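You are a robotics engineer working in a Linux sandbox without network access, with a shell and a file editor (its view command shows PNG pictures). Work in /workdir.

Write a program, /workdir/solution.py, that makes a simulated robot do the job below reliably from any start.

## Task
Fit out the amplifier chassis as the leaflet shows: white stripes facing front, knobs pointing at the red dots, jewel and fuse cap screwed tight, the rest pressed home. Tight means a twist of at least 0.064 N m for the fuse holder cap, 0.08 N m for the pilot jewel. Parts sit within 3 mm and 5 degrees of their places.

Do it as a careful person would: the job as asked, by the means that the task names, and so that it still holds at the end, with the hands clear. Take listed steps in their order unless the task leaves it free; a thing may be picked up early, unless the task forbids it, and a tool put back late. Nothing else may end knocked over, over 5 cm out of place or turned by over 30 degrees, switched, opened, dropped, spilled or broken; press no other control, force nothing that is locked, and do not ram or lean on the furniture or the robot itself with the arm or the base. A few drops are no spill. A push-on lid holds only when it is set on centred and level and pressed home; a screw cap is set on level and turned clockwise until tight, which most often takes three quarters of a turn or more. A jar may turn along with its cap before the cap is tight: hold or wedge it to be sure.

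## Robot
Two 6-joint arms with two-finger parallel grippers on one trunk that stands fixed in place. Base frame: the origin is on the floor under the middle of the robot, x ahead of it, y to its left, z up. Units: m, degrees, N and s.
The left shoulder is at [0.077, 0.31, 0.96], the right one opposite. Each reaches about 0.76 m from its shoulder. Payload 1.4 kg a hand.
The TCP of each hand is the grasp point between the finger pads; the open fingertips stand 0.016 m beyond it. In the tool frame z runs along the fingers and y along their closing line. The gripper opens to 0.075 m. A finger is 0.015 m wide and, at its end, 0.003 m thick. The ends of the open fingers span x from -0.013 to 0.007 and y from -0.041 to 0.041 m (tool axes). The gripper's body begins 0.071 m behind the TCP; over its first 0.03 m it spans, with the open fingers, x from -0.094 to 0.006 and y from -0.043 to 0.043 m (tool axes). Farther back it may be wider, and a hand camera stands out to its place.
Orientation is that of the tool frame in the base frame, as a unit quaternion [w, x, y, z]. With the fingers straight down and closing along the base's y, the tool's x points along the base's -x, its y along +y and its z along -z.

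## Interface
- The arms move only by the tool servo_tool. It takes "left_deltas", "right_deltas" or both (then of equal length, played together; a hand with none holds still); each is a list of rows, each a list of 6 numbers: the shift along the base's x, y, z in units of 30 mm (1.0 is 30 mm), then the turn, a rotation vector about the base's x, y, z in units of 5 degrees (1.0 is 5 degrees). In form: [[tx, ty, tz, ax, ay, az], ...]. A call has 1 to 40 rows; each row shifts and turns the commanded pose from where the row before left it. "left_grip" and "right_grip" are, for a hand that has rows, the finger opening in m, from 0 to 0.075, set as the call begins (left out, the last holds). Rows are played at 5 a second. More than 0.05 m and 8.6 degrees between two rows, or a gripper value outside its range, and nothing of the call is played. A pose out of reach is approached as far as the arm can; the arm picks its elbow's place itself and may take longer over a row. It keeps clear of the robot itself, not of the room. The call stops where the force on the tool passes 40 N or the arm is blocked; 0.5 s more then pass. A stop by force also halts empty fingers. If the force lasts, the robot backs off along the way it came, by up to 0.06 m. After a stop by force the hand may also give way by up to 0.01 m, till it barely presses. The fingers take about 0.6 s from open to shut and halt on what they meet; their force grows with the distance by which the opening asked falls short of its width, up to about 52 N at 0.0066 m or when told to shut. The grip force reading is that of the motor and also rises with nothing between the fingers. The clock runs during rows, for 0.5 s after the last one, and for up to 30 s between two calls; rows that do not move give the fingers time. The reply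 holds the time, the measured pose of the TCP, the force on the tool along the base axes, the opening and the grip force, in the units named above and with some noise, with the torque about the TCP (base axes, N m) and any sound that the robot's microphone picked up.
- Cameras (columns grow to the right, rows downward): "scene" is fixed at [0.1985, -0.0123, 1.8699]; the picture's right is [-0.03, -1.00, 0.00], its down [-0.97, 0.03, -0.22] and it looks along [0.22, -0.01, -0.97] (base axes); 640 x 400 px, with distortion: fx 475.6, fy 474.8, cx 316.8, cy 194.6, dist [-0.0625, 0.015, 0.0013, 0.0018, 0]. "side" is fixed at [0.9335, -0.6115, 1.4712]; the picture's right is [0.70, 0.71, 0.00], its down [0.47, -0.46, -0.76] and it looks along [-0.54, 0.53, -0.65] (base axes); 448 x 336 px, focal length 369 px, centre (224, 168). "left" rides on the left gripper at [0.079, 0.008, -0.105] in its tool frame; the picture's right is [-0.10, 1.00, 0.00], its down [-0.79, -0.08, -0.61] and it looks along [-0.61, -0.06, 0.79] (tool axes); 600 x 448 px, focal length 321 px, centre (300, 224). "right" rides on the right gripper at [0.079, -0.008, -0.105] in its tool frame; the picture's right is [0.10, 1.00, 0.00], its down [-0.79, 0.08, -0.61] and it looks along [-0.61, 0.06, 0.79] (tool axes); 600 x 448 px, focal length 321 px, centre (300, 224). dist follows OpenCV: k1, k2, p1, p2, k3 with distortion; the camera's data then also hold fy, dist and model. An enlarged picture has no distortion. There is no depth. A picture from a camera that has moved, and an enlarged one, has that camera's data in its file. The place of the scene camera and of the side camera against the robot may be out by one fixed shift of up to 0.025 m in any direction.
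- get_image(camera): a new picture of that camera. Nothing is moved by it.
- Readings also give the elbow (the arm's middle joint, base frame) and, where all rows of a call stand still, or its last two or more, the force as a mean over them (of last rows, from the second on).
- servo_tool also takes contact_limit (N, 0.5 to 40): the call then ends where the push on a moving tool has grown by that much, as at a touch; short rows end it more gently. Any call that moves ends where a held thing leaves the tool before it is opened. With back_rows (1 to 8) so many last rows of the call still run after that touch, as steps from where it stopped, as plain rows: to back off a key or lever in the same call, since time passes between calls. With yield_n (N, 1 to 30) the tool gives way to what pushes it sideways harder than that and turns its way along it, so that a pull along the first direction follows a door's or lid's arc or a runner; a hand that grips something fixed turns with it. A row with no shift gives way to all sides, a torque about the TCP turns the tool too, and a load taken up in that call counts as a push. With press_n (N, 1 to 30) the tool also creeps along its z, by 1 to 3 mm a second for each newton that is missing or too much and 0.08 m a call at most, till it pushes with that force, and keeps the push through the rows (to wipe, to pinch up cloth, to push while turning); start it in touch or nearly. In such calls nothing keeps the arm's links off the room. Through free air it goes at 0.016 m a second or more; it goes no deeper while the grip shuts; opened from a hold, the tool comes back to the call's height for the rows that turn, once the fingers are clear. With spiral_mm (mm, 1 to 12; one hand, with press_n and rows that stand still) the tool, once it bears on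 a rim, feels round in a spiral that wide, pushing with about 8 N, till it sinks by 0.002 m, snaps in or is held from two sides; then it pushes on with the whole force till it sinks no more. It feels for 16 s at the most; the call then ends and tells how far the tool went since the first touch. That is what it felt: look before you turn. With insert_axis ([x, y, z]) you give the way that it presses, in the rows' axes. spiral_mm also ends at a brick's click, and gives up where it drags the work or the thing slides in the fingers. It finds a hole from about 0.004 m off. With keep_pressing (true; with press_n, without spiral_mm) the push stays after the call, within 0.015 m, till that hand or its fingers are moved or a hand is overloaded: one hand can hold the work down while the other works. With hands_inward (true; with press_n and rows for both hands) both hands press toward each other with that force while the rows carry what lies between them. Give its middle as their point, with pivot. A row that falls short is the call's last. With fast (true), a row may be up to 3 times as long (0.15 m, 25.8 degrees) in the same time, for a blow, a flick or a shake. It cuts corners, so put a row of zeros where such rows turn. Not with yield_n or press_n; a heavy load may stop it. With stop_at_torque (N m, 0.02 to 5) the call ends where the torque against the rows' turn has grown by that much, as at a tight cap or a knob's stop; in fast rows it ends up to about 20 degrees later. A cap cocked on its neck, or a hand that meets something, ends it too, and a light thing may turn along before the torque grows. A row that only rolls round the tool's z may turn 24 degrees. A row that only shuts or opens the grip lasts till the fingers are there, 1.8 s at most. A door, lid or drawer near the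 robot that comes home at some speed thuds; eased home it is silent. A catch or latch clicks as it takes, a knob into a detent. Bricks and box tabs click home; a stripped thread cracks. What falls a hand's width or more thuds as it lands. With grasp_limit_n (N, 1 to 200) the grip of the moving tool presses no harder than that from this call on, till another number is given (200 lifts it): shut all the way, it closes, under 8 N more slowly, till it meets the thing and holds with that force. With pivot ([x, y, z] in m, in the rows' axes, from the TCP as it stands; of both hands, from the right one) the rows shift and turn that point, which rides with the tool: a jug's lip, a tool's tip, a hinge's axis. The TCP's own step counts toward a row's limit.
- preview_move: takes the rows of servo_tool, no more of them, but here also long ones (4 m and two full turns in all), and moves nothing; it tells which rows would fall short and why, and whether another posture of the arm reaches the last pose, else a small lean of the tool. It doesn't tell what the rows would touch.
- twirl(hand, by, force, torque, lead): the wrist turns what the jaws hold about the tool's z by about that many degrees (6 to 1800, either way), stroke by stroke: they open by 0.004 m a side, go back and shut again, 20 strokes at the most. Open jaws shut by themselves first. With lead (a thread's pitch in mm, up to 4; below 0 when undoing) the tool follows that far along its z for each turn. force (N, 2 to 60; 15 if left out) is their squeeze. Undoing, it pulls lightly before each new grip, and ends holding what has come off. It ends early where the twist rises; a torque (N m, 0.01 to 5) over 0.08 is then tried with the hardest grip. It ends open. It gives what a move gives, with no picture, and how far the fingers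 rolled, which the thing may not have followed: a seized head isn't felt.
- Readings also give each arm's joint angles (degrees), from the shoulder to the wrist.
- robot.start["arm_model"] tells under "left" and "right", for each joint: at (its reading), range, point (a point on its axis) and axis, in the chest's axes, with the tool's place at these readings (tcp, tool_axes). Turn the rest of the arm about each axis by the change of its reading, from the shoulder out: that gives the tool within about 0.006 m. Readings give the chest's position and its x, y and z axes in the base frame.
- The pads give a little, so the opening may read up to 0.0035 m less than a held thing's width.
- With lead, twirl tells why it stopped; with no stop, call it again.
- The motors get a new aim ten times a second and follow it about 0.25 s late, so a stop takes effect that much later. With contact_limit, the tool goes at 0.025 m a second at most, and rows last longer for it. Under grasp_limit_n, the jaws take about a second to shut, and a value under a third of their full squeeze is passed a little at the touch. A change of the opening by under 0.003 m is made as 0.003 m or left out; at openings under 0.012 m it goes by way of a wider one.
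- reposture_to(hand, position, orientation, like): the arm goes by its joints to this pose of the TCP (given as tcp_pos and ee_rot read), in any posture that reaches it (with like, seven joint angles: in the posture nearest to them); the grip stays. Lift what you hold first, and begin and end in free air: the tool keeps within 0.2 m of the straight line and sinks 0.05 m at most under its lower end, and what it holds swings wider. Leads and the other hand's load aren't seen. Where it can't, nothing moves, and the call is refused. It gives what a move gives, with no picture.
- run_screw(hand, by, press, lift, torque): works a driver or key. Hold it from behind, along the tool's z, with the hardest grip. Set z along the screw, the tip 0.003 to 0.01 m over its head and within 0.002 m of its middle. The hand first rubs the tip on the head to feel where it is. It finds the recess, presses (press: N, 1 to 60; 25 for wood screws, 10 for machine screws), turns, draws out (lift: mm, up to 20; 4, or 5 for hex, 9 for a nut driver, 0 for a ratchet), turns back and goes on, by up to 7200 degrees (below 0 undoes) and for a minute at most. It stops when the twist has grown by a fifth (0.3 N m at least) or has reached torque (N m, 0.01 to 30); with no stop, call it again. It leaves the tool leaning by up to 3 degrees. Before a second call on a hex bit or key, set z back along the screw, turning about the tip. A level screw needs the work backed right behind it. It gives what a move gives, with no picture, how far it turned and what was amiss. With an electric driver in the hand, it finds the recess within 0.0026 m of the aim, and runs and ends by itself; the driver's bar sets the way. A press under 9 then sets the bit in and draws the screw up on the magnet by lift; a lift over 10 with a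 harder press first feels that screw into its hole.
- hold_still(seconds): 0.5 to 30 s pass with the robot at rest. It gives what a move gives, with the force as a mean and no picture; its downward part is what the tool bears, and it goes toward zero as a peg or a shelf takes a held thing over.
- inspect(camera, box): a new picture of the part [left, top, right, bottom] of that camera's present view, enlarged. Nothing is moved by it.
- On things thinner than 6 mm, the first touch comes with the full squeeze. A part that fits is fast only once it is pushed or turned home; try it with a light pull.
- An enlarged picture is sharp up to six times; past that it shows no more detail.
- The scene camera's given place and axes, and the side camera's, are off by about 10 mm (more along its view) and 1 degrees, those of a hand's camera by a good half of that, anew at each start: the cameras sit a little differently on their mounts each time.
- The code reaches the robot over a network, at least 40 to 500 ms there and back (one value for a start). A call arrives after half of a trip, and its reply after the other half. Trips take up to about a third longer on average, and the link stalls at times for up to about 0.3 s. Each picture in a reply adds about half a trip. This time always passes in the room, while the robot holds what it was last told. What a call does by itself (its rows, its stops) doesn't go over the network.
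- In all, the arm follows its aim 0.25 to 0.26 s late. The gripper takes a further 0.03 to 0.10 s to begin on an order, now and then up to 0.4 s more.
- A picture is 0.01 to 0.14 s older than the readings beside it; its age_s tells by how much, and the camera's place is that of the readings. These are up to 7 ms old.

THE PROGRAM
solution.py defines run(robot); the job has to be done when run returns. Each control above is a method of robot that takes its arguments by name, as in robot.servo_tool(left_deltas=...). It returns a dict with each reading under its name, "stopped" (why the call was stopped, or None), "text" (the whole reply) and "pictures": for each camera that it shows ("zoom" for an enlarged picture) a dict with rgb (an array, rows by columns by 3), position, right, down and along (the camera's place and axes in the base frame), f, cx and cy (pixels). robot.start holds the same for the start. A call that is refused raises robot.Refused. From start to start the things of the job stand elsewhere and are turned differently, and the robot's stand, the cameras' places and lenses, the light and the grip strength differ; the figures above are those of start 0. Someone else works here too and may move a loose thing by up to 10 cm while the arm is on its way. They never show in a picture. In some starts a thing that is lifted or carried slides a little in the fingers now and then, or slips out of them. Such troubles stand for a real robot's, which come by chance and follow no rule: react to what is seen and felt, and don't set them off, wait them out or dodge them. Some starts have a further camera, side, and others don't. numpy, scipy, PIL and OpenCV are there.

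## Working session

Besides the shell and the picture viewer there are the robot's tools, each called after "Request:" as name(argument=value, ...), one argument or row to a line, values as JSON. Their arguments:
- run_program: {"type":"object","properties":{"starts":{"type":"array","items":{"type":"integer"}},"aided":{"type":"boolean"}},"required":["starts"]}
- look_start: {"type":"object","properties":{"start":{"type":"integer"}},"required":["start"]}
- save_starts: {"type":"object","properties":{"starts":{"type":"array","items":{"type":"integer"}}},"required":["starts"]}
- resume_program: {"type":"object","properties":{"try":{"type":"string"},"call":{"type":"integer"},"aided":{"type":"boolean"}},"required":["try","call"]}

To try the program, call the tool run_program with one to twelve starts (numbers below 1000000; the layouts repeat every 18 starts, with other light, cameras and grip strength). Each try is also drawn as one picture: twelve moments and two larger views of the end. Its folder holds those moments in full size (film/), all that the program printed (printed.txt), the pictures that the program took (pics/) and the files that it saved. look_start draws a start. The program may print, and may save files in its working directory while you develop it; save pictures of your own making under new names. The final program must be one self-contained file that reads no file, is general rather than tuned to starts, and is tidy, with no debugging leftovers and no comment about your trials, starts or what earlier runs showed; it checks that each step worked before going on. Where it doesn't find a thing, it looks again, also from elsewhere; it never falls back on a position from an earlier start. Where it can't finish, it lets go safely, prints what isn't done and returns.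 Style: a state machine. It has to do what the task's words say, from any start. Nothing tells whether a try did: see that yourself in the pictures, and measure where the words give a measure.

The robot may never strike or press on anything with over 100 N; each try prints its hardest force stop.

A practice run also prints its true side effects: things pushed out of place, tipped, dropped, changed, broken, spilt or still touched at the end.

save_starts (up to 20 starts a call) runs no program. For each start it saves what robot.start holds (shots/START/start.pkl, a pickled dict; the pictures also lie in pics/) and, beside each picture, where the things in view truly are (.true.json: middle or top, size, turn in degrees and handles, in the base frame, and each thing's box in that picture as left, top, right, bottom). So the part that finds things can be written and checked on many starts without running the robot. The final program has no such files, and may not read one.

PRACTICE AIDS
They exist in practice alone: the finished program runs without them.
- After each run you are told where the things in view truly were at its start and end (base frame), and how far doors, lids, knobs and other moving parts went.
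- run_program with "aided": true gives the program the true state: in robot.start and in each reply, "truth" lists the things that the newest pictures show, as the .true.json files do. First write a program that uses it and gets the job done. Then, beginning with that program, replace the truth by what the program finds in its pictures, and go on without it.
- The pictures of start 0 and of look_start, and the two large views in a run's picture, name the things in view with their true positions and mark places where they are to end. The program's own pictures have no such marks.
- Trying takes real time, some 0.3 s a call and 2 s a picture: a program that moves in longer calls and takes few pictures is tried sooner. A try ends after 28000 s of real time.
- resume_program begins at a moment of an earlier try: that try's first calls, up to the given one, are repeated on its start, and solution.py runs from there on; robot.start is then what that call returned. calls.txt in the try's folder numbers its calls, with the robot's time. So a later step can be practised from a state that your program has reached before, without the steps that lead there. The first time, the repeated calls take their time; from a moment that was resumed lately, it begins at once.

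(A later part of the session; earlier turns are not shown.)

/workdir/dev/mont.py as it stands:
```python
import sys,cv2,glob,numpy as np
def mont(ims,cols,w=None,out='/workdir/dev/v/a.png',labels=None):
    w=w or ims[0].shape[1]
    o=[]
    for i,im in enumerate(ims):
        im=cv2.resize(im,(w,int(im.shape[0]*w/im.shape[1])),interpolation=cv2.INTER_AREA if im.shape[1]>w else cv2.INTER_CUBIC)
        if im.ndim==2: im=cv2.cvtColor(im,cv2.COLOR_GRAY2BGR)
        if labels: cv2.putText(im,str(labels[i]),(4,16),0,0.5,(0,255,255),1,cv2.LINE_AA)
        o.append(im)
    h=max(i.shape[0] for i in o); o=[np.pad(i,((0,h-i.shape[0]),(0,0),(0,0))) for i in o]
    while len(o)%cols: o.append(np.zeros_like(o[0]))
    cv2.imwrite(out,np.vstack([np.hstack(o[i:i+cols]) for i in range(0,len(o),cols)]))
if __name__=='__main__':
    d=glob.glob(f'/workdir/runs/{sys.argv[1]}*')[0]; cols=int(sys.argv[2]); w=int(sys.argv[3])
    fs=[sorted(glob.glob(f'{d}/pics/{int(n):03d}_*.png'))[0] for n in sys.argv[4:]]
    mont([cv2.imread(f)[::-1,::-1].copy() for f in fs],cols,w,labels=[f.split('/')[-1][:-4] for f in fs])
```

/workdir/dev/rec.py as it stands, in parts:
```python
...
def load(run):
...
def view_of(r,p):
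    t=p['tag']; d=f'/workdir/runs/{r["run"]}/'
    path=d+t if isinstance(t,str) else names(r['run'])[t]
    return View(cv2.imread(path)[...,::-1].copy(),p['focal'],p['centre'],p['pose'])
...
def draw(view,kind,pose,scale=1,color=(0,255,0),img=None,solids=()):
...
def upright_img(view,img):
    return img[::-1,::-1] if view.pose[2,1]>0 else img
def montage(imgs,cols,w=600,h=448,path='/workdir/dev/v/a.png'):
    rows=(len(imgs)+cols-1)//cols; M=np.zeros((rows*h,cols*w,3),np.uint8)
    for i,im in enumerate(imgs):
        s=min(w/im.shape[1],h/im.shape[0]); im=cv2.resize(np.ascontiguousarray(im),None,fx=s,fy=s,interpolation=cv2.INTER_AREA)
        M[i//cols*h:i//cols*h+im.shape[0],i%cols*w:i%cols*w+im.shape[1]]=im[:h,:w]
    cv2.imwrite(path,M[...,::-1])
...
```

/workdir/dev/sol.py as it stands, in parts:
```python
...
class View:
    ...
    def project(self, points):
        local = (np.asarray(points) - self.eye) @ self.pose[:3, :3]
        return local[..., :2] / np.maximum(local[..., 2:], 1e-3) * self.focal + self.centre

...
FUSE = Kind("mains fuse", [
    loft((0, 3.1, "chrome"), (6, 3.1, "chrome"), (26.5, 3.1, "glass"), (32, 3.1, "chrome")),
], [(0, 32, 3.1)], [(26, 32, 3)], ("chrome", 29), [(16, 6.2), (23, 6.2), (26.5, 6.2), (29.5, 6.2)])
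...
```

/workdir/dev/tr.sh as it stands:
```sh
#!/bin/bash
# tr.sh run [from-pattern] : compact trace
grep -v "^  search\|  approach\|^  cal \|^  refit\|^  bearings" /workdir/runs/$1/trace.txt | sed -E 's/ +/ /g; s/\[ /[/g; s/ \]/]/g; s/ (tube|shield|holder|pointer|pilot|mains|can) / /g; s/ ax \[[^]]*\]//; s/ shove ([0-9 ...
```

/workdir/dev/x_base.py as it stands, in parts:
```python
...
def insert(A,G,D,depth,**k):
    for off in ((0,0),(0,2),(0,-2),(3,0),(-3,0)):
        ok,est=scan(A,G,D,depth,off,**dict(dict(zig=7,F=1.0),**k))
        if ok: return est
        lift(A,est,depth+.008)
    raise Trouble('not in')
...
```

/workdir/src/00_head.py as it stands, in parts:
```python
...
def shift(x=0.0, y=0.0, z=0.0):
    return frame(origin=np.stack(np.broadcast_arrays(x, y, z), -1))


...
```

```bash
cd /workdir; python3 dev/mont.py 026_start19 3 560 59 61 63 60 62 64
```

```text
Traceback (most recent call last):
  File "/workdir/dev/mont.py", line 15, in <module>
    fs=[sorted(glob.glob(f'{d}/pics/{int(n):03d}_*.png'))[0] for n in sys.argv[4:]]
        ~~~~~~~~~~~~~~~~~~~~~~~~~~~~~~~~~~~~~~~~~~~~~~~~~^^^
IndexError: list index out of range
```

```bash
cd /workdir; ls runs/026_start19/pics | grep png | sed -n 28,48p | tr '\n' ' '; ls runs/026_start19/pics | wc -l
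```

```text
049_zoom.png 052_zoom.png 054_zoom.png 057_zoom.png 059_zoom.png 064_zoom.png 065_zoom.png 066_zoom.png 067_zoom.png 068_zoom.png 069_zoom.png 072_zoom.png 073_zoom.png 074_zoom.png 075_zoom.png 076_zoom.png 077_zoom.png 078_zoom.png 079_zoom.png 082_zoom.png 093_zoom.png 152
```

```bash
cd /workdir; python3 dev/mont.py 026_start19 2 600 59 64
```

```text
(no output)
```

View /workdir/dev/v/a.png

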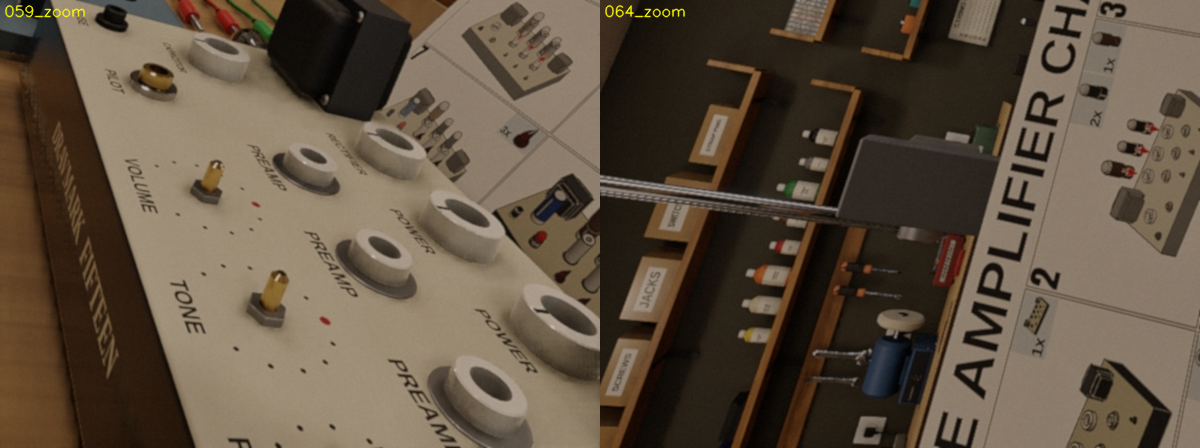

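```bash
cd /workdir; python3 dev/rec.py 026_start29 | grep "fuse cap" | head -30 | cut -c1-120; sed -n 1,60p dev/rec.py
```

```text
import sys,pickle,os,glob
sys.path.insert(0,'/workdir/dev')
from sol import *
import sol
np.set_printoptions(precision=3,suppress=True,linewidth=170)
def load(run):
    out=[]
    with open(f'/workdir/runs/{run}/records.pkl','rb') as f:
        while True:
            try: r=pickle.load(f)
            except EOFError: break
            r['run']=run; r['K']=KINDS[r['kind']]
            if 'solids' in r: r['solids']=[Solid(*s) for s in r['solids']]
            out.append(r)
    return out
import functools
@functools.cache
def names(run):
    calls=[int(l.split()[0]) for l in open(f'/workdir/runs/{run}/calls.txt') if 'inspect' in l]
    return dict(zip(calls,sorted(glob.glob(f'/workdir/runs/{run}/pics/*_zoom.png'),key=lambda p:int(os.path.basename(p).split('_')[0]))))
def view_of(r,p):
    t=p['tag']; d=f'/workdir/runs/{r["run"]}/'
    path=d+t if isinstance(t,str) else names(r['run'])[t]
    return View(cv2.imread(path)[...,::-1].copy(),p['focal'],p['centre'],p['pose'])
def pictures(r): return [Picture(view_of(r,p),p['white'],p['balls']) for p in r['pics']]
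def draw(view,kind,pose,scale=1,color=(0,255,0),img=None,solids=()):
    if img is None: img=cv2.resize(view.rgb,None,fx=scale,fy=scale,interpolation=cv2.INTER_CUBIC)
    if pose is not None:
        L=Look(Picture(view,np.array([200,200,200.])),kind,pose)
        for u,v in (view.project(carry(pose,L.points))+.5)*scale-.5: cv2.circle(img,(int(round(u)),int(round(v))),1,color,-1)
    for s in solids:
        pts=s.corners()
        for u,v in (view.project(pts)+.5)*scale-.5:
            if abs(u)<5000 and abs(v)<5000: cv2.circle(img,(int(round(u)),int(round(v))),1,(255,255,0),-1)
    return img
def upright_img(view,img):
    return img[::-1,::-1] if view.pose[2,1]>0 else img
def montage(imgs,cols,w=600,h=448,path='/workdir/dev/v/a.png'):
    rows=(len(imgs)+cols-1)//cols; M=np.zeros((rows*h,cols*w,3),np.uint8)
    for i,im in enumerate(imgs):
        s=min(w/im.shape[1],h/im.shape[0]); im=cv2.resize(np.ascontiguousarray(im),None,fx=s,fy=s,interpolation=cv2.INTER_AREA)
        M[i//cols*h:i//cols*h+im.shape[0],i%cols*w:i%cols*w+im.shape[1]]=im[:h,:w]
    cv2.imwrite(path,M[...,::-1])
if __name__=='__main__':
    run=sys.argv[1]; ns=[int(x) for x in sys.argv[2:]]
    R=load(run)
    if not ns:
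        print([(r['name'],r['n']) for r in R if r['name'] in('held','seated','seen')]); sys.exit()
    imgs=[]
    for r in R:
        if r['n'] in ns and r['name']!='refit':
            for p in r['pics']:
                v=view_of(r,p); im=draw(v,r['K'],r['match'] and r['match']['pose'],solids=FITTINGS[2:])
                im=np.ascontiguousarray(upright_img(v,im)); cv2.putText(im,f"{r['name']} {r['n']}",(5,20),0,.6,(255,255,0),2); imgs.append(im)
    montage(imgs,min(3,len(imgs)))
```

```bash
cd /workdir; python3 dev/rec.py 026_start29 | cut -c1-900; python3 - <<'E'
import sys; sys.path.insert(0,'dev')
from rec import *
R=[r for r in load('026_start29') if r['name']=='held' and r['kind']=='fuse cap']
imgs=[]
for r in R:
    if r['n'] in (248,256,281,332,375,416,415,417) or True:
        v=view_of(r,r['pics'][1]); im=np.ascontiguousarray(upright_img(v,v.rgb)); cv2.putText(im,f"{r['n']}",(5,20),0,.6,(255,255,0),2); imgs.append(im)
montage(imgs[1:],4,400,300)
E
```

```text
[('seen', 60), ('seen', 62), ('held', 73), ('held', 81), ('seen', 94), ('seen', 96), ('held', 107), ('held', 116), ('seated', 131), ('seen', 141), ('seen', 143), ('held', 156), ('held', 164), ('seated', 214), ('seen', 223), ('seen', 225), ('held', 236), ('held', 244), ('held', 253), ('held', 262), ('held', 271), ('held', 280), ('seen', 300), ('seen', 302), ('held', 314), ('held', 322), ('held', 331), ('seen', 351), ('seen', 353), ('held', 366), ('held', 374), ('seen', 394), ('seen', 396), ('held', 407), ('held', 415), ('seated', 460)]Traceback (most recent call last):
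  File "<stdin>", line 8, in <module>
  File "/workdir/dev/rec.py", line 43, in montage
    cv2.imwrite(path,M[...,::-1])
    ~~~~~~~~~~~^^^^^^^^^^^^^^^^^^
cv2.error: OpenCV(4.12.0) /io/opencv/modules/imgcodecs/src/loadsave.cpp:1146: error: (-215:Assertion failed) !_img.empty() in function 'imwrite'
```

```bash
cd /workdir; python3 - <<'E'
import sys; sys.path.insert(0,'dev')
from rec import *
R=[r for r in load('026_start29') if r['name']=='held' and r['n'] in (244,253,262,280,322,331,374,415)]
imgs=[]
for r in R:
    v=view_of(r,r['pics'][1]); im=np.ascontiguousarray(upright_img(v,v.rgb)); cv2.putText(im,f"{r['n']}",(5,20),0,.6,(255,255,0),2); imgs.append(im)
montage(imgs,4,400,300)
E
```

```text
(no output)
```

View /workdir/dev/v/a.png

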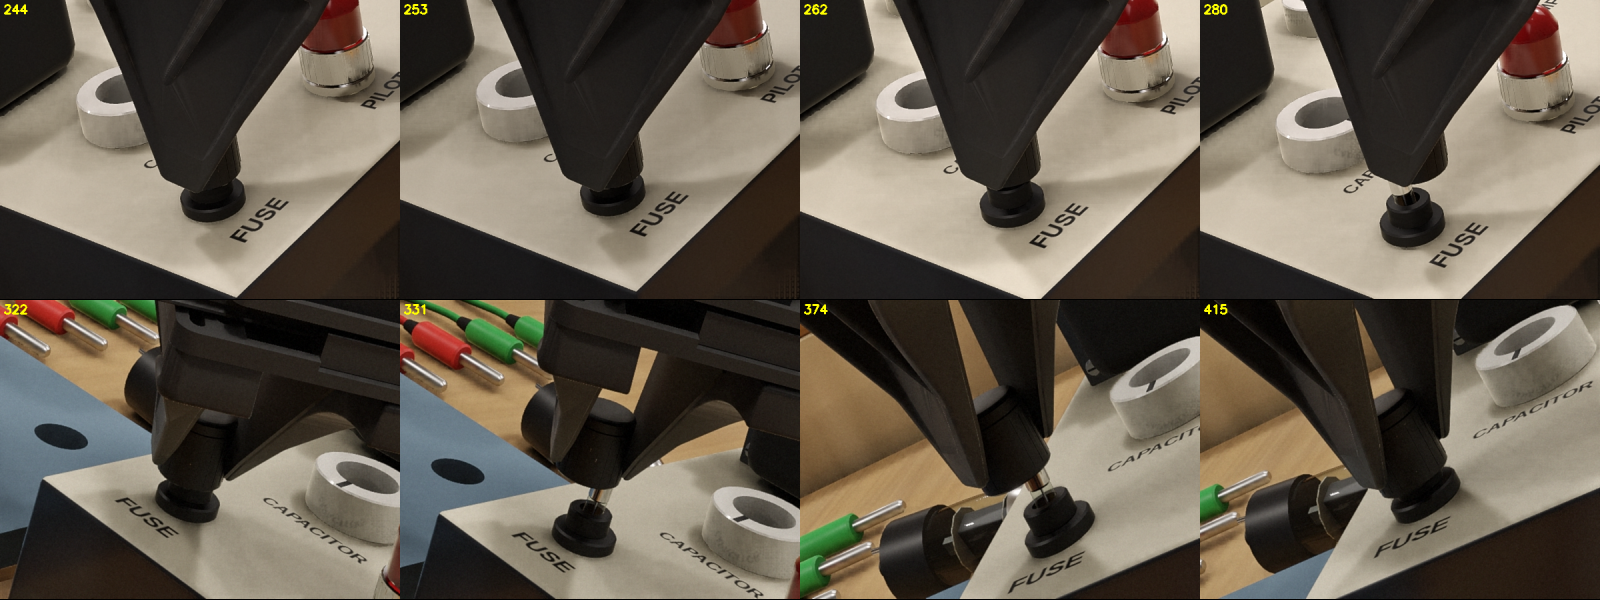

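```bash
cd /workdir; ls runs/026_start29; cat dev/log.py | head -90; grep -n "fuse" runs/026_start29/printed.txt | head
```

```text
calls.txt
film
film.png
map299.jpg
map59.jpg
pics
printed.txt
records.pkl
solution.py
trace.txt
import pickle, time, os, re
np.set_printoptions(precision=4,suppress=True,linewidth=170)
_T=open('trace.txt','w'); _R=open('records.pkl','wb'); ROBOT=None
def trace(*a):
    print(*a,file=_T,flush=True)
class Logged:
    def __init__(s,r): s._r=r; s.start=r.start; s.Refused=r.Refused; s.n=0; s.t=0; s.truth=r.start.get('truth'); s.known={}; s.job=None
    def __getattr__(s,name):
        def f(**k):
            r=getattr(s._r,name)(**k); s.n+=1; s.t=r.get('t',s.t)
            if name=='inspect':
                s.truth=r.get('truth'); s.known[id(r['pictures']['zoom']['rgb'])]=s.n
            if 'heard' in r['text']: trace('   >>> #',s.n,[l for l in r['text'].splitlines() if 'heard' in l])
            return r
        return f
def truths():
    yc=round(-ROBOT.job.arms[0].model.base[1,3]/.05+6)*.05
    return [dict(t,p=np.array(t['centre'])-(.585,yc,.798)) for t in ROBOT.truth or []]
def record(name,kind,guess,match,pictures,**more):
    near=None; text=f'  {name} {kind.name}'
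    if match:
        m=kind.middle(match.pose); text+=f' {(m/MM).round(1)} ax {match.pose[:3,2].round(2)} e{match.edges:.2f} c{match.colours:.2f} s{match.share:.2f}'
        if guess is not None: text+=f' moved {((m-kind.middle(guess))/MM).round(1)} {length(gap(guess,match.pose)[3:])/DEG:.0f}d'
        ts=[t for t in truths() if t['name']==kind.name]
        if ts:
            near=min(ts,key=lambda t:length(t['p']-m)); text+=f' ERR {((m-near["p"])/MM).round(1)} tilt {np.degrees(np.arccos(match.pose[2,2])):.0f}/{near["tilt"]} yaw {near["yaw"]}'
    else: text+=' none'
    trace(text)
    pics=[]
    for p in pictures:
        if not hasattr(p,'tag'):
            p.tag=ROBOT.known.get(id(p.view.rgb)) if p.view.rgb.shape[1]<=640 else None
            if p.tag is None: p.tag=f'map{ROBOT.n}.jpg'; cv2.imwrite(p.tag,p.view.rgb[...,::-1],[1,92])
        pics.append(dict(tag=p.tag,focal=p.view.focal,centre=p.view.centre,pose=p.view.pose,white=p.white,balls=p.balls))
    if 'solids' in more: more['solids']=[(s.pose,s.half,s.radius) for s in more['solids']]
    pickle.dump(dict(name=name,kind=kind.name,n=ROBOT.n,guess=guess,match=match and vars(match),pics=pics,truth=near,truths=truths(),**more),_R); _R.flush()
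START=int(re.findall(r'start(\d+)',os.getcwd())[-1])
def run(robot):
    global ROBOT
    ROBOT=Logged(robot); job=ROBOT.job=Job(ROBOT)
    only=ONLY.get(START)
    if only is not None: job.bench.sockets=[job.bench.sockets[i] for i in only]
    try: job.run()
    except Exception:
        import traceback; trace(traceback.format_exc()); print(traceback.format_exc()[-400:])
    trace('END',ROBOT.n,ROBOT.t,'cpu',round(time.process_time()))
ONLY={}
```

```bash
cd /workdir; python3 - <<'E'
import sys; sys.path.insert(0,'dev')
from rec import *
R=[r for r in load('026_start29') if (r['name']=='held' and r['n'] in (280,331,374,366,314)) or (r['name']=='seated' and r['n']==131)]
imgs=[]
for r in R:
    v=view_of(r,r['pics'][-1]); 
    im=draw(v,FUSE,shift(-.068,.15,-.012),scale=2,solids=[])
    c=(v.project(np.array([-.068,.15,.015]))*2).astype(int)
    im=np.pad(im,((300,300),(300,300),(0,0)))[c[1]+300-200:c[1]+300+200,c[0]+300-250:c[0]+300+250]
    im=np.ascontiguousarray(upright_img(v,im)); cv2.putText(im,f"{r['n']}",(5,20),0,.6,(255,255,0),2); imgs.append(im)
montage(imgs,3,500,400)
E
```

```text
(no output)
```

View /workdir/dev/v/a.png

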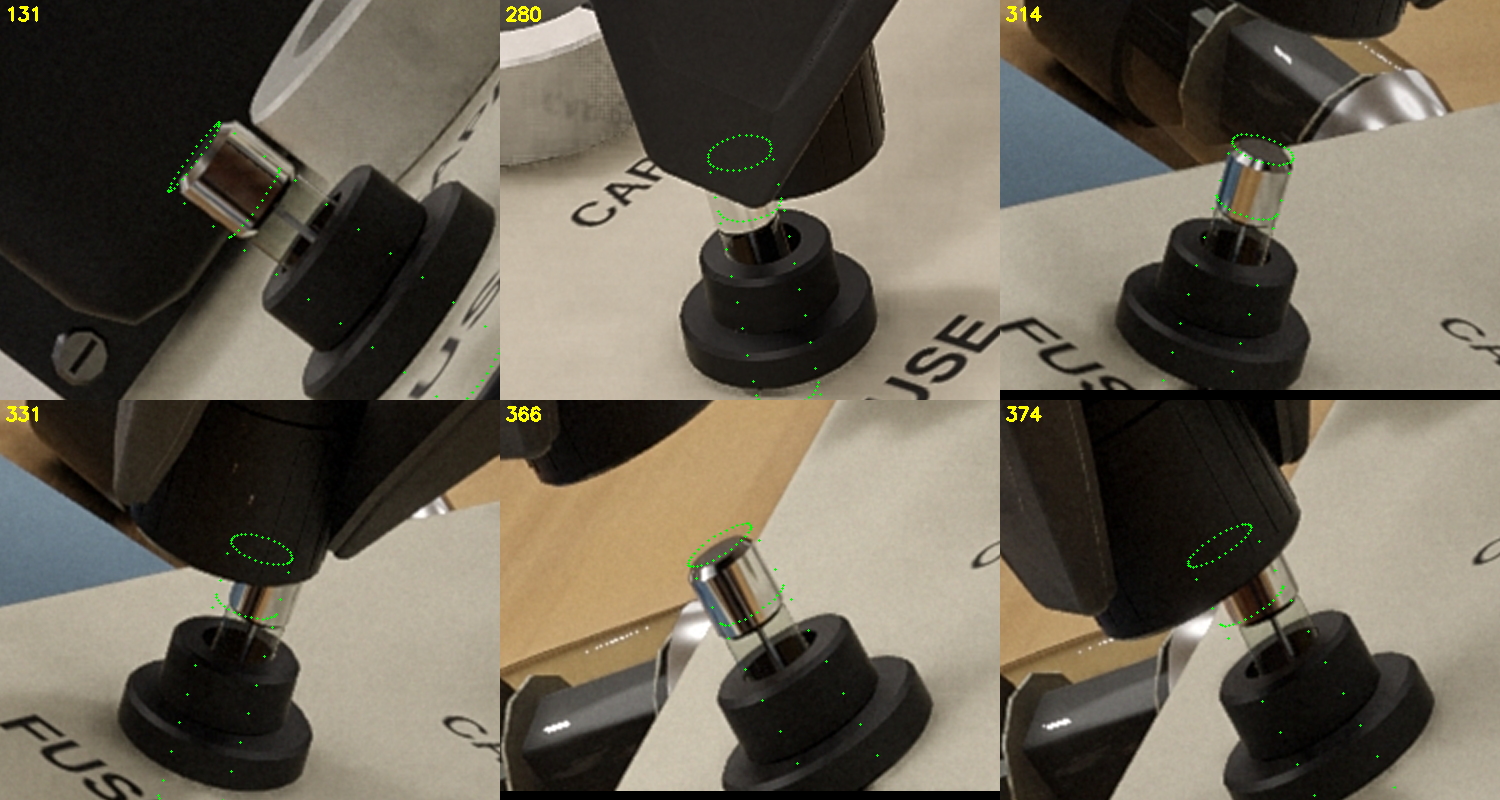

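```bash
cd /workdir; python3 - <<'E'
import sys; sys.path.insert(0,'dev')
from rec import *
for r in load('026_start29'):
    if r['name'] in('held','seated') and r['n']>110:
        print(r['n'],r['name'],[(t['name'][:8],(t['p']*1000).round(1).tolist(),t['tilt'],t['yaw']) for t in r['truths'] if 'fuse' in t['name']])
E
```

```text
116 held [('mains fu', [-68.0, 150.0, 9.0], 1, -90.0), ('fuse hol', [-182.0, -265.0, -32.0], 0, -90.0)]
131 seated [('mains fu', [-68.0, 150.0, 4.0], 0, -88.0), ('fuse hol', [-182.0, -265.0, -32.0], 0, -90.0)]
156 held [('mains fu', [-68.0, 150.0, 4.0], 0, -88.0), ('fuse hol', [-182.0, -265.0, -32.0], 0, -90.0)]
164 held [('mains fu', [-68.0, 150.0, 4.0], 0, -88.0), ('fuse hol', [-182.0, -265.0, -32.0], 0, -90.0)]
214 seated [('mains fu', [-68.0, 150.0, 4.0], 0, -88.0), ('fuse hol', [-182.0, -265.0, -32.0], 0, -90.0)]
236 held [('mains fu', [-68.0, 150.0, 4.0], 0, -88.0), ('fuse hol', [-67.0, 148.0, 46.0], 1, 11.0)]
244 held [('mains fu', [-68.0, 150.0, 4.0], 0, -80.0), ('fuse hol', [-68.0, 149.0, 20.0], 1, 10.0)]
253 held [('mains fu', [-68.0, 150.0, 4.0], 0, -38.0), ('fuse hol', [-70.0, 151.0, 20.0], 1, 10.0)]
262 held [('mains fu', [-68.0, 149.0, 4.0], 2, -53.0), ('fuse hol', [-65.0, 146.0, 20.0], 1, 10.0)]
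271 held [('mains fu', [-68.0, 150.0, 4.0], 0, -47.0), ('fuse hol', [-67.0, 149.0, 20.0], 1, 11.0)]
280 held [('mains fu', [-68.0, 150.0, 4.0], 5, -51.0), ('fuse hol', [-71.0, 147.0, 29.0], 1, 12.0)]
314 held [('mains fu', [-68.0, 149.0, 4.0], 0, -52.0), ('fuse hol', [-68.0, 151.0, 45.0], 1, 69.0)]
322 held [('mains fu', [-68.0, 150.0, 4.0], 0, -54.0), ('fuse hol', [-71.0, 150.0, 20.0], 1, 65.0)]
331 held [('mains fu', [-68.0, 150.0, 4.0], 5, -51.0), ('fuse hol', [-71.0, 153.0, 30.0], 1, 62.0)]
366 held [('mains fu', [-68.0, 150.0, 4.0], 0, -51.0), ('fuse hol', [-71.0, 149.0, 43.0], 1, 61.0)]
374 held [('mains fu', [-68.0, 150.0, 4.0], 5, -49.0), ('fuse hol', [-71.0, 151.0, 29.0], 1, 56.0)]
407 held [('mains fu', [-68.0, 150.0, 4.0], 0, -48.0), ('fuse hol', [-71.0, 150.0, 42.0], 0, 73.0)]
415 held [('mains fu', [-68.0, 150.0, 4.0], 0, -45.0), ('fuse hol', [-68.0, 150.0, 17.0], 0, 69.0)]
460 seated [('mains fu', [-68.0, 150.0, 4.0], 0, -45.0), ('fuse hol', [-68.0, 150.0, 14.0], 0, 72.0)]
```

```bash
cd /workdir; grep -l spiral dev/*.py runs/*/solution.py | head; grep -h "spiral" runs/*/printed.txt | head -12 | cut -c1-250; for r in runs/025_* runs/026_*; do grep -H "felt\|^== seat\|sink" $r/trace.txt | grep -v sink | awk -v r=$r '/== seat/{printf "\n%s %s %s:", substr(r,6), $3, $4} /felt/{sub(/.*felt/,""); gsub(/ +/," "); printf "%s", $0}'; done | cut -c1-170
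```

```text
dev/x1.py
runs/008_start0/solution.py

025_start0 rectifier tube: [-0.6 -0.4 3.1]
025_start0 power tube: [-1.8 0.5 2.8]
025_start19 preamp tube: [-1.3 -0.3 1.3]
025_start19 tube shield: [-3.1 0.7 39.4]
025_start22 pilot bulb: [6.9 0.5 9.8] [-1.3 1. 3.4]
025_start22 pilot jewel: [0.2 0.3 6.6]
025_start24 mains fuse: [-0.1 0.8 2. ]
025_start25 can capacitor: [ 0.6 0.5 10.6] [2.9 0.4 9.7]
025_start25 pointer knob: [-0.6 0.1 13.6] [-1.7 3.9 14.6] [ 0.9 -3.2 14.4] [-0. -0.1 4.5]
025_start25 pointer knob: [ 1.2 -0.3 12. ] [-0.5 4.1 14.4] [ 2.4 -3. 14.6] [0.9 0.2 4.7]
025_start25 pointer knob: [2. 0.6 5.6] [ 2.8 5.2 14.7] [1.7 0.2 6.5]
025_start25 pointer knob:
025_start26 pointer knob: [0.6 1.4 4.2]
025_start26 pointer knob: [-4. 3.6 13.8] [-3.4 2.6 13.9] [ 0.9 -3.3 14.2] [ 0.5 1.6 14.7] [-4. -3.3 13.1]
025_start26 pointer knob: [ 1.1 1.2 14.1] [1.6 0.6 6.9]
025_start26 pointer knob: [-0.4 0.8 6.8]
026_start0 pointer knob: [-1.3 -0.7 5.7]
026_start0 pointer knob: [ 0.1 -0.8 6.5]
026_start0 pointer knob: [ 0.3 -0.9 14.2] [-0.3 1.1 6.3]
026_start19 mains fuse: [-1.1 0.4 -1.3]
026_start19 fuse holder: [0.3 1.6 9.4] [-1. 4.4 9.6] [ 1.5 -2.1 9.9] [0.6 2.9 6.9]
026_start20 preamp tube: [-0.5 0.6 2.7]
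026_start20 tube shield:
026_start20 tube shield:
026_start20 tube shield: [-2.8 -1.8 42.2]
026_start20 pointer knob: [-0.5 -0.2 7.3]
026_start22 pilot bulb: [1.2 0.7 1.5]
026_start22 pilot jewel: [-0.2 0.3 6.3]
026_start25 can capacitor: [-0.2 -0.2 10. ] [ 0.3 1.2 11.4] [ 0.4 -1. 10.3] [ 4.9 -0.9 13.1] [-2.8 0.3 12.7]
026_start25 can capacitor: [ 0.9 0.1 10.8] [ 1.2 0.7 10.4] [-1. -6.3 12.5] [ 4.2 -1.9 12.4] [-2.1 -0.3 12.6]
026_start25 can capacitor: [-1.2 1.2 10.3] [-0.7 0.9 10.7] [ 0.7 -2.5 12.6] [ 3.8 -0.3 13. ] [-1.8 -1. 12.5]
026_start25 can capacitor: [-0.4 1. 9.9]
026_start25 pilot bulb: [-0.6 -0.1 2.8]
026_start25 pilot jewel: [-0. 0.3 5.6]
026_start29 pilot bulb: [0.2 0.2 2.7]
026_start29 mains fuse: [ 0.2 -0.5 -1.7]
026_start29 pilot jewel: [0.2 0.6 7.5]
026_start29 fuse holder: [ 0.7 -0. 9.6] [-1.4 2.2 10. ] [ 2.3 -2.3 9.6] [1.3 1.7 9.2] [-1.1 -0.4 18.2]
026_start29 fuse holder: [-1.2 0.3 10.2] [-1.3 2.1 19.7]
026_start29 fuse holder: [-2. 0.6 18.8]
026_start29 fuse holder: [ 0.9 -0.7 7.3]
```

```bash
cd /workdir; dev/tr.sh 026_start20 | grep -v "^ drift\|^== survey\|^== choose\|^== tick" | cut -c1-170 | head -120
```

```text
== calibrate preamp #0 t=0
 seen preamp [-96.3 422.8 -47.4] e0.36 c0.52 s1.00 moved [-0.1 -0.2 0.1] 1d ERR [0.7 -0.2 0.6] tilt 89/90 yaw -176.0
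 seen preamp [-156.7 437.2 -46.8] e0.37 c0.48 s1.00 moved [0. -0.2 0.4] 1d ERR [1.3 -0.8 1.2] tilt 91/90 yaw 134.0
 seen preamp [54.2 423.7 -46.7] e0.33 c0.55 s1.00 moved [-0.1 -0.2 0.6] 0d ERR [1.2 0.7 1.3] tilt 91/90 yaw 11.0
plan preamp [-157. 437. -47.] left slant 63 tool [-9. 0. 43.] roll -0.00 start 0.59 total 1.75 direct
== pick preamp #57 t=103
 seen preamp [-157.7 437.5 -46.6] e0.28 c0.39 s1.00 moved [-0.7 -0.2 0.9] 2d ERR [0.3 -0.5 1.4] tilt 90/90 yaw 134.0
 grip 20.1 of 20.6 off [0.7 -0. -0.1 0.1 -0.2 -0.]
== seat preamp #67 t=141
 held preamp [0.3 20. 61.9] e0.26 c0.35 s0.98 moved [0.4 -0.7 2.3] 1d ERR [-0.7 -0. -0.1] tilt 1/0 yaw 162.0
 felt [-0.5 0.6 2.7]
 held preamp [-1.8 20. 31.2] e0.29 c0.37 s0.99 moved [0.7 -0.3 0.3] 1d ERR [0.2 -0. -0.8] tilt 2/1 yaw 163.0
== fasten preamp #82 t=170
 stroke 0 of 0 right slant 28 [-0. -0. 30.]
 grip 19.6 of 20.6 off [0. -0.4 -0. -0.1 -0.2 -0.3]
 shove 16 [0.1 6.6 3.9 7.8 0.1 -0.] room 12
 pressed z 2.9
 shove 21 [0.1 8.6 5.1 10.2 0.1 -0.1] room 12
 pressed z 3.7
 shove 26 [-0.1 10.6 6.1 10.9 -0.6 -0.3] room 13
 >>> # 92 ['heard: snap']
 pressed z 1.4
 seen shield [45.2 -315.7 -33.1] e0.27 c0.76 s1.00 moved [-0. -0.1 0.1] 1d ERR [1.2 0.3 -0.1] tilt 114/116 yaw -38.0
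 seen shield [101.4 -297.1 -43.9] e0.26 c0.69 s1.00 moved [-0.1 0.1 0.1] 1d ERR [1.4 -0.1 1.1] tilt 91/90 yaw -1.0
 seen shield [-41.4 -474.7 -45.3] e0.30 c0.65 s1.00 moved [0.1 -0.3 -0.8] 0d ERR [1.6 0.3 -1.3] tilt 90/90 yaw 45.0
plan shield [-42. -474. -44.] right slant 100 tool [-6. 0. 11.] roll 0.00 start 0.46 total 3.77 via [-210. 100. -45.] [-0.9 0.5 0.]
== pick shield #104 t=201
 seen shield [-43.8 -474.9 -42.3] e0.20 c0.69 s1.00 moved [-2.2 -0.4 2.2] 1d ERR [-0.8 0.1 1.7] tilt 91/90 yaw 45.0
 grip 26.2 of 26.8 off [0.6 -0.8 -0. -0. -0.1 0.]
== put_down shield #113 t=223
 seen shield [-206.8 102.6 -43.9] e0.35 c0.63 s1.00 moved [-0. 0. -0.3] 0d ERR [1.2 -0.4 0.1] tilt 92/90 yaw -120.0
plan shield [-207. 103. -44.] right slant 49 tool [-5. 0. 56.] roll 0.00 start 0.37 total 0.99 direct
== pick shield #129 t=246
 seen shield [-208.2 100.6 -43.8] e0.23 c0.59 s1.00 moved [-0.1 0.2 0.5] 2d ERR [-0.2 -2.4 0.2] tilt 88/90 yaw -120.0
 grip 26.0 of 26.8 off [-0.1 0.2 -0.2 0.2 0.1 -0.2]
== seat shield #137 t=266
 held shield [-3.1 20.9 109.7] e0.20 c0.58 s0.98 moved [-0.1 1.2 0.3] 178d ERR [-1.1 0.9 -0.3] tilt 178/2 yaw 166.0
!! Trouble the part can't go in as it is held #142
== recover shield #142 t=276
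== put_down shield #144 t=284
 seen shield [-206.4 4.8 -43.9] e0.29 c0.55 s1.00 moved [0. -0. -0.1] 0d ERR [1.6 -0.2 1.1] tilt 91/90 yaw -121.0
plan shield [-206. 5. -44.] right slant 49 tool [-5. 0. 56.] roll -0.00 start 0.30 total 0.93 direct
== pick shield #160 t=304
 seen shield [-208.6 3.5 -44.6] e0.21 c0.58 s1.00 moved [-2.2 -1.3 -0.9] 2d ERR [-0.6 -1.5 0.4] tilt 89/90 yaw -121.0
 grip 26.2 of 26.8 off [-0.3 -0.5 -1. -0.5 0.2 -0.1]
== seat shield #168 t=325
 held shield [-5.5 21.6 108.9] e0.20 c0.59 s0.99 moved [-1.3 0.6 -0.6] 179d ERR [-0.5 0.6 -1.1] tilt 179/1 yaw 164.0
!! Trouble the part can't go in as it is held #173
== recover shield #173 t=334
== put_down shield #175 t=342
 seen shield [-207. 3.2 -43.6] e0.31 c0.58 s1.00 moved [-0. 0. -0.1] 0d ERR [1. 0.2 0.4] tilt 92/90 yaw -120.0
plan shield [-207. 3. -44.] right slant 49 tool [-5. 0. 56.] roll -0.00 start 0.36 total 0.98 direct
== pick shield #191 t=363
 seen shield [-209.5 2.2 -41.7] e0.26 c0.55 s1.00 moved [-0.3 0.3 0.9] 0d ERR [-1.5 -0.8 2.3] tilt 86/90 yaw -120.0
 grip 26.2 of 26.8 off [-0. -1.1 -0.6 -0.1 0.2 -0.1]
== seat shield #201 t=386
 held shield [-1.4 22.8 107.5] e0.17 c0.58 s0.98 moved [2.1 2.1 0.8] 4d ERR [-0.4 -0.2 0.5] tilt 4/3 yaw 165.0
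 felt [-2.8 -1.8 42.2]
 sink 1.5 N [-2.7 -2.3 31.2]
 sink 1.5 N [-2.7 -1.9 19.9]
 sink 1.5 N [-2.6 -2.4 9.8]
 sink 1.5 N [-2. -1.9 8.9]
 sink 1.5 N [-2.3 -1.7 9.1]
 sink 4 N [-2.8 -2.1 7.9]
 sink 4 N [-3.2 -1.1 7.5]
 sink 8 N [-4.5 -0.9 6.6]
 sink 8 N [-4.5 -0.9 6.4]
 held shield [-4.4 20.8 35.3] e0.17 c0.09 s0.99 moved [1.5 1.8 -0.8] 1d ERR [-1.4 1.8 -4.7] tilt 1/1 yaw 165.0
== fasten shield #223 t=422
 shove 16 [0. 6.2 3.8 12. -0.7 -0.4] room 37
 pressed z 7.6
 shove 21 [0. 7.9 4.3 12.7 -1.1 -0.5] room 38
 pressed z 3.2
 shove 26 [0.3 9.6 4.9 13.4 -0.8 -0.4] room 38
 >>> # 226 ['heard: snap']
 pressed z 2.0
 seen knob [-73.9 -369.6 -33.] e0.26 c0.88 s1.00 moved [-0. -0. 0.] 1d ERR [-5.9 -59.6 0.] tilt 1/0 yaw -94.0
 seen knob [-70. -309.6 -32.9] e0.24 c0.87 s1.00 moved [0. -0.1 0.1] 1d ERR [-2. 0.4 0.1] tilt 1/0 yaw -94.0
 seen knob [-66.1 -249.7 -33.1] e0.24 c0.86 s1.00 moved [0. -0. -0.1] 1d ERR [-2.1 0.3 -0.1] tilt 1/0 yaw -94.0
plan knob [-70. -310. -33.] right slant 21 tool [-4. 0. 25.] roll 0.00 start 0.45 total 1.05 direct
== pick knob #239 t=443
 seen knob [-70.6 -309.6 -32.5] e0.47 c0.76 s1.00 moved [-0.5 -0. 0.5] 1d ERR [-2.6 0.4 0.5] tilt 1/0 yaw -94.0
 grip 12.8 of 14.0 off [1.2 0.7 -0.3 0.2 0. 0.1]
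== seat knob #249 t=465
 held knob [-63.6 -12.3 45.1] e0.41 c0.68 s0.90 moved [-0.3 1. 0.1] 2d ERR [-1.6 -0.3 0.1] tilt 1/1 yaw -90.0
 felt [-0.5 -0.2 7.3]
 sink 1.5 N [-0.5 0.8 4.2]
 held knob [-63.6 -11.4 13.5] e0.32 c0.67 s0.90 moved [-0.8 0. 0.8] 1d ERR [-3.6 0.6 -0.5] tilt 1/2 yaw -91.0
== fasten knob #263 t=488
 shove 16 [0.1 5.8 3.5 5.3 0.9 -0.2] room 24
 pressed z 5.1
 shove 21 [0.1 7.6 4.6 6.9 1.2 -0.2] room 25
 pressed z 5.4
 shove 26 [0.1 9.4 5.7 8.6 1.5 -0.3] room 25
 pressed z 4.7
 shove 31 [-0.1 11.1 6.4 8.2 1. -0.3] room 26
 >>> # 267 ['heard: snap']
 pressed z 4.7
== inspect knob #269 t=501
 seated knob [-62.2 -11.7 12.2] e0.40 c0.17 s1.00 moved [-0.2 0.3 -0.8] 1d ERR [-2.2 0.3 0.2] tilt 0/0 yaw -91.0
 angle -1.1
END 274 515.1 cpu 46
```

```bash
cd /workdir; cat src/45_sight.py
```

```text
# ---------------------------------------------------------------------------------------------
# Finding parts in pictures
# ---------------------------------------------------------------------------------------------

def hidden(points, eye, solids, balls=()):
    """Which of the points the solids or the balls hide from the eye."""
    rays = unit(eye - points)
    probes = points[:, None] + rays[:, None] * 1.5 * MM * 1.18 ** np.arange(30)[:, None]
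    blocked = clearance(np.concatenate([probes, 0 * probes[..., :1]], -1), solids, 0) < -.4 * MM
    if len(balls):
        toward = balls[:, :3] - points[:, None]
        ahead = np.clip((toward * rays[:, None]).sum(-1), 0, length(eye - points)[:, None] - .04)
        blocked |= (length(toward - ahead[..., None] * rays[:, None]) < balls[:, 3] + 1.5 * MM).any(1)
    return blocked


class Picture:
    """A view, prepared for matching: its edges, and the odds of each material against the bare ground."""

    def __init__(self, view, white, balls=()):
        self.view, self.balls, self.maps = view, balls, {}
        self.white = white  #DEV
        self.shown = cv2.erode(view.rgb.any(-1).astype(np.uint8), np.ones((5, 5), np.uint8)).astype(np.float32)
        logs = np.log(cv2.GaussianBlur(view.rgb.astype(np.float32), (0, 0), .8) / np.float32(white) + .05)
        self.colours = logs @ np.float32([[1 / 3, 1, 0], [1 / 3, -1, 1], [1 / 3, 0, -1]])
        slopes = cv2.Sobel(self.colours, -1, 1, 0, scale=1 / 8) + 1j * cv2.Sobel(self.colours, -1, 0, 1, scale=1 / 8)
        doubled = (slopes ** 2).sum(-1)
        doubled *= self.shown / (np.abs(doubled) + np.float32(.03 ** 2))
        self.edges = np.dstack([doubled.real, doubled.imag])
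        plate = np.full_like(self.shown, .01)
        view.paint(plate, PLATE.top(), .6)
        self.ground = sum(share * self.density(name) for name, share in GROUND.items()) + plate * self.density("plate") + .05

    def density(self, name):
        mean, spread, _ = map(np.float32, MATERIALS[name])
        return (1 + (((self.colours - mean) / spread) ** 2).sum(-1) / 6) ** -4.5 / np.float32(14 * spread.prod())

    def edge_map(self, blur):
        if blur not in self.maps:
            sharp = cv2.GaussianBlur(self.edges, (0, 0), blur)
            self.maps[blur] = (sharp - cv2.GaussianBlur(sharp, (0, 0), 2.5 * blur)) * (1 + .6 * blur)
        return self.maps[blur]

    def odds(self, name):
        if name not in self.maps:
            share = MATERIALS[name][2]
            self.maps[name] = np.clip(np.log(share + (1 - share) * self.density(name) / self.ground), -2, 2) * self.shown / 2
        return self.maps[name]

    def read(self, image, points):
        pixels = self.view.project(points).astype(np.float32)
        return cv2.remap(image, pixels, None, cv2.INTER_LINEAR)


class Look:
    """What a picture should show of a part near some pose: stretches of edge and patches of material."""

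    def __init__(self, picture, kind, pose, solids=None, patches=150):
        self.picture, view = picture, picture.view
        eye = carry(invert(pose), view.eye)
        self.scale = view.focal / max(view.depth(kind.middle(pose)), .03)

        areas = np.maximum((kind.faces[:, 3:6] * unit(eye - kind.faces[:, :3])).sum(1), 0)
        chosen = np.searchsorted(np.cumsum(areas), (np.arange(patches) + .5) * areas.sum() / patches)
        faces = kind.faces[chosen]
        rays = unit(eye - kind.edges[:, :3])
        one, other = (kind.edges[:, 6:9] * rays).sum(1) > 0, (kind.edges[:, 9:12] * rays).sum(1) > 0
        edges = kind.edges[(one != other) | (one & (kind.edges[:, 12] > 0))]

        points = np.vstack([faces[:, :3], edges[:, :3]])
        outer = ~hidden(points, eye, kind.opaque)
        placed = carry(pose, points)
        pixels = view.project(placed)
        seen = outer & view.shows(pixels, 2) & (picture.read(picture.shown, placed[None])[0] > .9)
        if solids is not None:
            seen[seen] = ~hidden(placed[seen], view.eye, solids, picture.balls)
        self.share = seen[:patches].sum() / max(outer[:patches].sum(), 1)
        self.faces, self.patch = faces[seen[:patches]], areas.sum() / patches
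        edges = edges[seen[patches:]]
        spans = (view.project(carry(pose, edges[:, :3] + edges[:, 3:6])) - pixels[patches:][seen[patches:]]) @ (1, 1j)
        weights = -spans ** 2 / np.maximum(np.abs(spans), 1e-6) / self.scale
        self.points, self.weights = edges[:, :3], np.c_[weights.real, weights.imag]
        self.span, self.area = np.abs(weights).sum(), len(self.faces) * self.patch

    def edge_support(self, poses, blur):
        """The length of the part's edges that the picture bears out, at each of these poses."""
        if not len(self.points):
            return np.zeros(len(poses))
        image = self.picture.edge_map(2 ** int(np.clip(np.log2(blur * self.scale) + .5, 0, 3)))
        return np.einsum("nmk,mk->n", self.picture.read(image, carry(poses, self.points)), self.weights)

    def colour_support(self, poses):
        """The area of the part that has the right colours, less that which has wrong ones."""
        support = np.zeros(len(poses))
        for material in np.unique(self.faces[:, 6]):
            points = carry(poses, self.faces[self.faces[:, 6] == material, :3])
            support += self.picture.read(self.picture.odds(NAMES[int(material)]), points).sum(1)
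        return support * self.patch


@dataclass
class Match:
    """A fitted pose, with how well edges and colours agree (up to about 1) and how much was in sight."""
    pose: np.ndarray
    score: float
    edges: float
    colours: float
    share: float


def fit(kind, guess, spread, pictures, solids=(), rest=None, colour=100.0, rounds=4):
    """The pose near the guess that suits the pictures best.

    Each row of `spread` is a shift and a turn about the part's middle by which the guess may be off.
    `rest`, if given, lowers poses onto what lies under them.
    """
    random = np.random.default_rng(0)
    spread, middle = np.asarray(spread, float), shift(z=kind.length / 2)
    mean, root = np.zeros(len(spread)), np.eye(len(spread))

    def poses(draws):
        moved = advance(guess @ middle, draws @ spread) @ invert(middle)
        return rest(moved) if rest else moved

    for stage in range(rounds):
        looks = [Look(picture, kind, poses(mean[None])[0], solids) for picture in pictures]
        for _ in range(3):
            draws = mean + np.vstack([0 * mean, random.normal(size=(150 if stage else 600, len(mean))) @ root])
            tried = poses(draws)
            blur = .3 * np.sqrt(carry(tried, [(0, 0, 0), (0, 0, kind.length)])[..., :2].var(0).sum() / 4)
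            scores = sum(look.edge_support(tried, blur) + colour * look.colour_support(tried) for look in looks)
            scores -= 2 * MM * (draws ** 2).sum(1) + (2.5 * kind.middle(tried)[:, 2] if rest else 0)
            best = draws[np.argsort(-scores)[:20]]
            mean = best[:3].mean(0)
            root = np.linalg.cholesky(.8 * (best - mean).T @ (best - mean) / len(best) + .2 * root.T @ root).T
    return judge(kind, poses(mean[None])[0], pictures, solids, colour)


def judge(kind, pose, pictures, solids=(), colour=100.0, blur=.3 * MM):
    looks = [Look(picture, kind, pose, solids) for picture in pictures]
    edges = sum(look.edge_support(pose[None], blur)[0] for look in looks)
    colours = sum(look.colour_support(pose[None])[0] for look in looks)
    return Match(pose, edges + colour * colours, edges / max(sum(look.span for look in looks), 1e-6),
                 colours / max(sum(look.area for look in looks), 1e-9), max(look.share for look in looks))


def upright(pose):
    return abs(pose[2, 2]) > .9


def level(points, floors):
    """The height of what lies under each point: the table or one of these boxes."""
    heights = np.full(points.shape[:-1], TABLE)
    for floor in floors:
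        over = (np.abs((points - floor.pose[:3, 3]) @ floor.pose[:3, :2]) < floor.half[:2] - 1.5 * MM).all(-1)
        heights[over] = np.maximum(heights[over], floor.pose[2, 3] + floor.half[2])
    return heights


def lowered(kind, poses, floors):
    """The poses, lowered or raised till the part touches what lies under it."""
    axis = poses[..., None, None, :3, 2]
    across = unit(np.cross(axis, (1e-6, 0, 1)))
    angles = np.array([-50, -25, 0, 25, 50])[:, None] * DEG
    under = np.cos(angles) * np.cross(axis, across) + np.sin(angles) * across
    points = poses[..., None, None, :3, 3] + axis * kind.profile[:, None, :1] + under * kind.profile[:, None, 1:]
    return shift(z=(level(points, floors) - points[..., 2]).max((-1, -2))) @ poses


def freedom(kind, pose, distance, angle):
    """The ways in which a resting part may be off a pose, for `fit`."""
    rows = [(distance, 0, 0, 0, 0, 0), (0, distance, 0, 0, 0, 0)]
    if not upright(pose):
        rows.append((0, 0, 0, *unit(np.cross(pose[:3, 2], UP)) * angle * (1.3 if kind is SHIELD else .2)))
    if not upright(pose) or kind is KNOB:
        rows.append((0, 0, 0, 0, 0, angle))
    return rows


def rough_scores(kind, poses, picture, bare):
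    """Colour support of many poses at once, where the mask `bare` is set, regardless of what hides what."""
    areas = length(kind.faces[:, 3:6])
    faces = kind.faces[np.searchsorted(np.cumsum(areas), (np.arange(144) + .5) * areas.sum() / 144)]
    rays = unit(carry(invert(poses), picture.view.eye))
    scores = np.zeros(len(poses))
    for material in np.unique(faces[:, 6]):
        own = faces[faces[:, 6] == material]
        odds = picture.read(cv2.blur(picture.odds(NAMES[int(material)]) * bare, (3, 3)), carry(poses, own[:, :3]))
        scores += (odds * np.maximum(rays @ unit(own[:, 3:6]).T, 0)).sum(1)
    return scores


def candidates(kind, picture, bare, floors):
    """Resting poses of a part that the picture suggests, the likeliest first."""
    view, (material, height) = picture.view, kind.mark
    scale = view.focal / view.depth(view.on_level(view.size / 2, TABLE))
    marks = cv2.GaussianBlur(np.maximum(picture.odds(material), 0) * bare, (0, 0), .5 * kind.radius * scale)
    step = max(1, round(.3 * kind.radius * scale))
    coarse = marks[::step, ::step]
    order = np.argsort(-coarse.ravel())[:400]
    pixels = step * np.c_[order % coarse.shape[1], order // coarse.shape[1]][coarse.ravel()[order] > .08]
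    if not len(pixels):
        return []
    yaws = turn(2, np.arange(0, 360, 15) * DEG)
    stances = [*(yaws if kind is KNOB else yaws[:1]), *(yaws @ turn(1, 90 * DEG) if kind is not KNOB else ())]
    poses = []
    for stance in stances:
        rise = max(stance[2, 2] * height * MM, kind.radius)
        ground = level(view.on_level(pixels, TRAY + rise), floors)
        spots = view.on_level(pixels, ground[:, None] + rise)
        poses.append(shift(*spots.T) @ stance @ shift(z=-height * MM))
    poses = np.concatenate(poses)
    poses = poses[np.argsort(-rough_scores(kind, poses, picture, bare))[:2000]]
    middles, chosen = kind.middle(poses), []
    while len(poses) and len(chosen) < 4:
        chosen.append(poses[0])
        others = (length(middles - middles[0]) > kind.length / 2) | (np.abs(poses[:, :3, 2] @ poses[0, :3, 2]) < .7)
        poses, middles = poses[others], middles[others]
    return chosen


def fit_resting(kind, guess, pictures, solids, floors, distance=4 * MM, angle=10 * DEG):
    """Fits a part that stands or lies on something, trying it also the other ways round."""
    def rest(poses):
        return lowered(kind, poses, floors)

    match = fit(kind, guess, freedom(kind, guess, distance, angle), pictures, solids, rest)
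    if kind is KNOB:
        turned = match.pose @ turn(2, np.arange(20, 350, 20) * DEG)
        turned = max(turned, key=lambda pose: judge(kind, pose, pictures, solids, blur=MM).score)
    elif kind is SHIELD or (kind in (PREAMP, FUSE, CAP) and not upright(guess)):
        turned = kind.flipped(match.pose)
    else:
        return match
    other = fit(kind, turned, freedom(kind, turned, 4 * MM, angle), pictures, solids, rest)
    return max(match, other, key=lambda found: found.score)


def stripe_turn(kind, pose, picture, solids):
    """The turn about its axis that a part has beyond its pose, going by its white stripe; None if that does not show."""
    foot, top, radius = MM * np.array(STRIPES[kind])
    eye, step = carry(invert(pose), picture.view.eye), .5 * DEG
    angles = np.arctan2(eye[1], eye[0]) + np.arange(-160, 161) * step
    heights = np.linspace(foot, top, 15)[:, None]
    points = carry(pose, np.stack(np.broadcast_arrays(radius * np.cos(angles), radius * np.sin(angles), heights), -1))
    whiteness = np.median(np.log(picture.read(picture.view.rgb, points).min(-1) + 8.0), 0)
    rise, width = whiteness[10:] - whiteness[:-10], round(STRIPE_WIDTH / radius / step)
    response = np.minimum(rise[:-width], -rise[width:])
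    response[hidden(points[7], picture.view.eye, solids, picture.balls)[5 + width // 2:][:len(response)]] = 0
    places = np.arange(len(response))
    weights = np.maximum(response - .5 * response.max(), 0) * (np.abs(places - np.argmax(response)) < 12)
    trace(f"  stripe {response.max():.2f} at {(np.argmax(response) + 5 + width / 2 - 160) / 2:.1f}")  #DEV
    if response.max() < .4:
        return None
    return wrap(angles[0] + (np.average(places, weights=weights) + 5 + width / 2) * step - np.pi)
```

```bash
cd /workdir; python3 - <<'E'
import sys; sys.path.insert(0,'dev')
from rec import *
imgs=[]
for run in ('026_start20','025_start19'):
  for r in load(run):
    if r['name'] in('held','seen') and r['kind']=='tube shield' and r['n'] in (106,131,142,173,206,129) or (run=='025_start19' and r['name']=='held' and r['kind']=='tube shield'):
        for p in r['pics']:
            v=view_of(r,p); im=np.ascontiguousarray(upright_img(v,v.rgb)); cv2.putText(im,f"{r['name']} {r['n']}",(5,20),0,.6,(255,255,0),2); imgs.append(im)
print(len(imgs)); montage(imgs[:12],4,420,314)
E
```

```text
13
```

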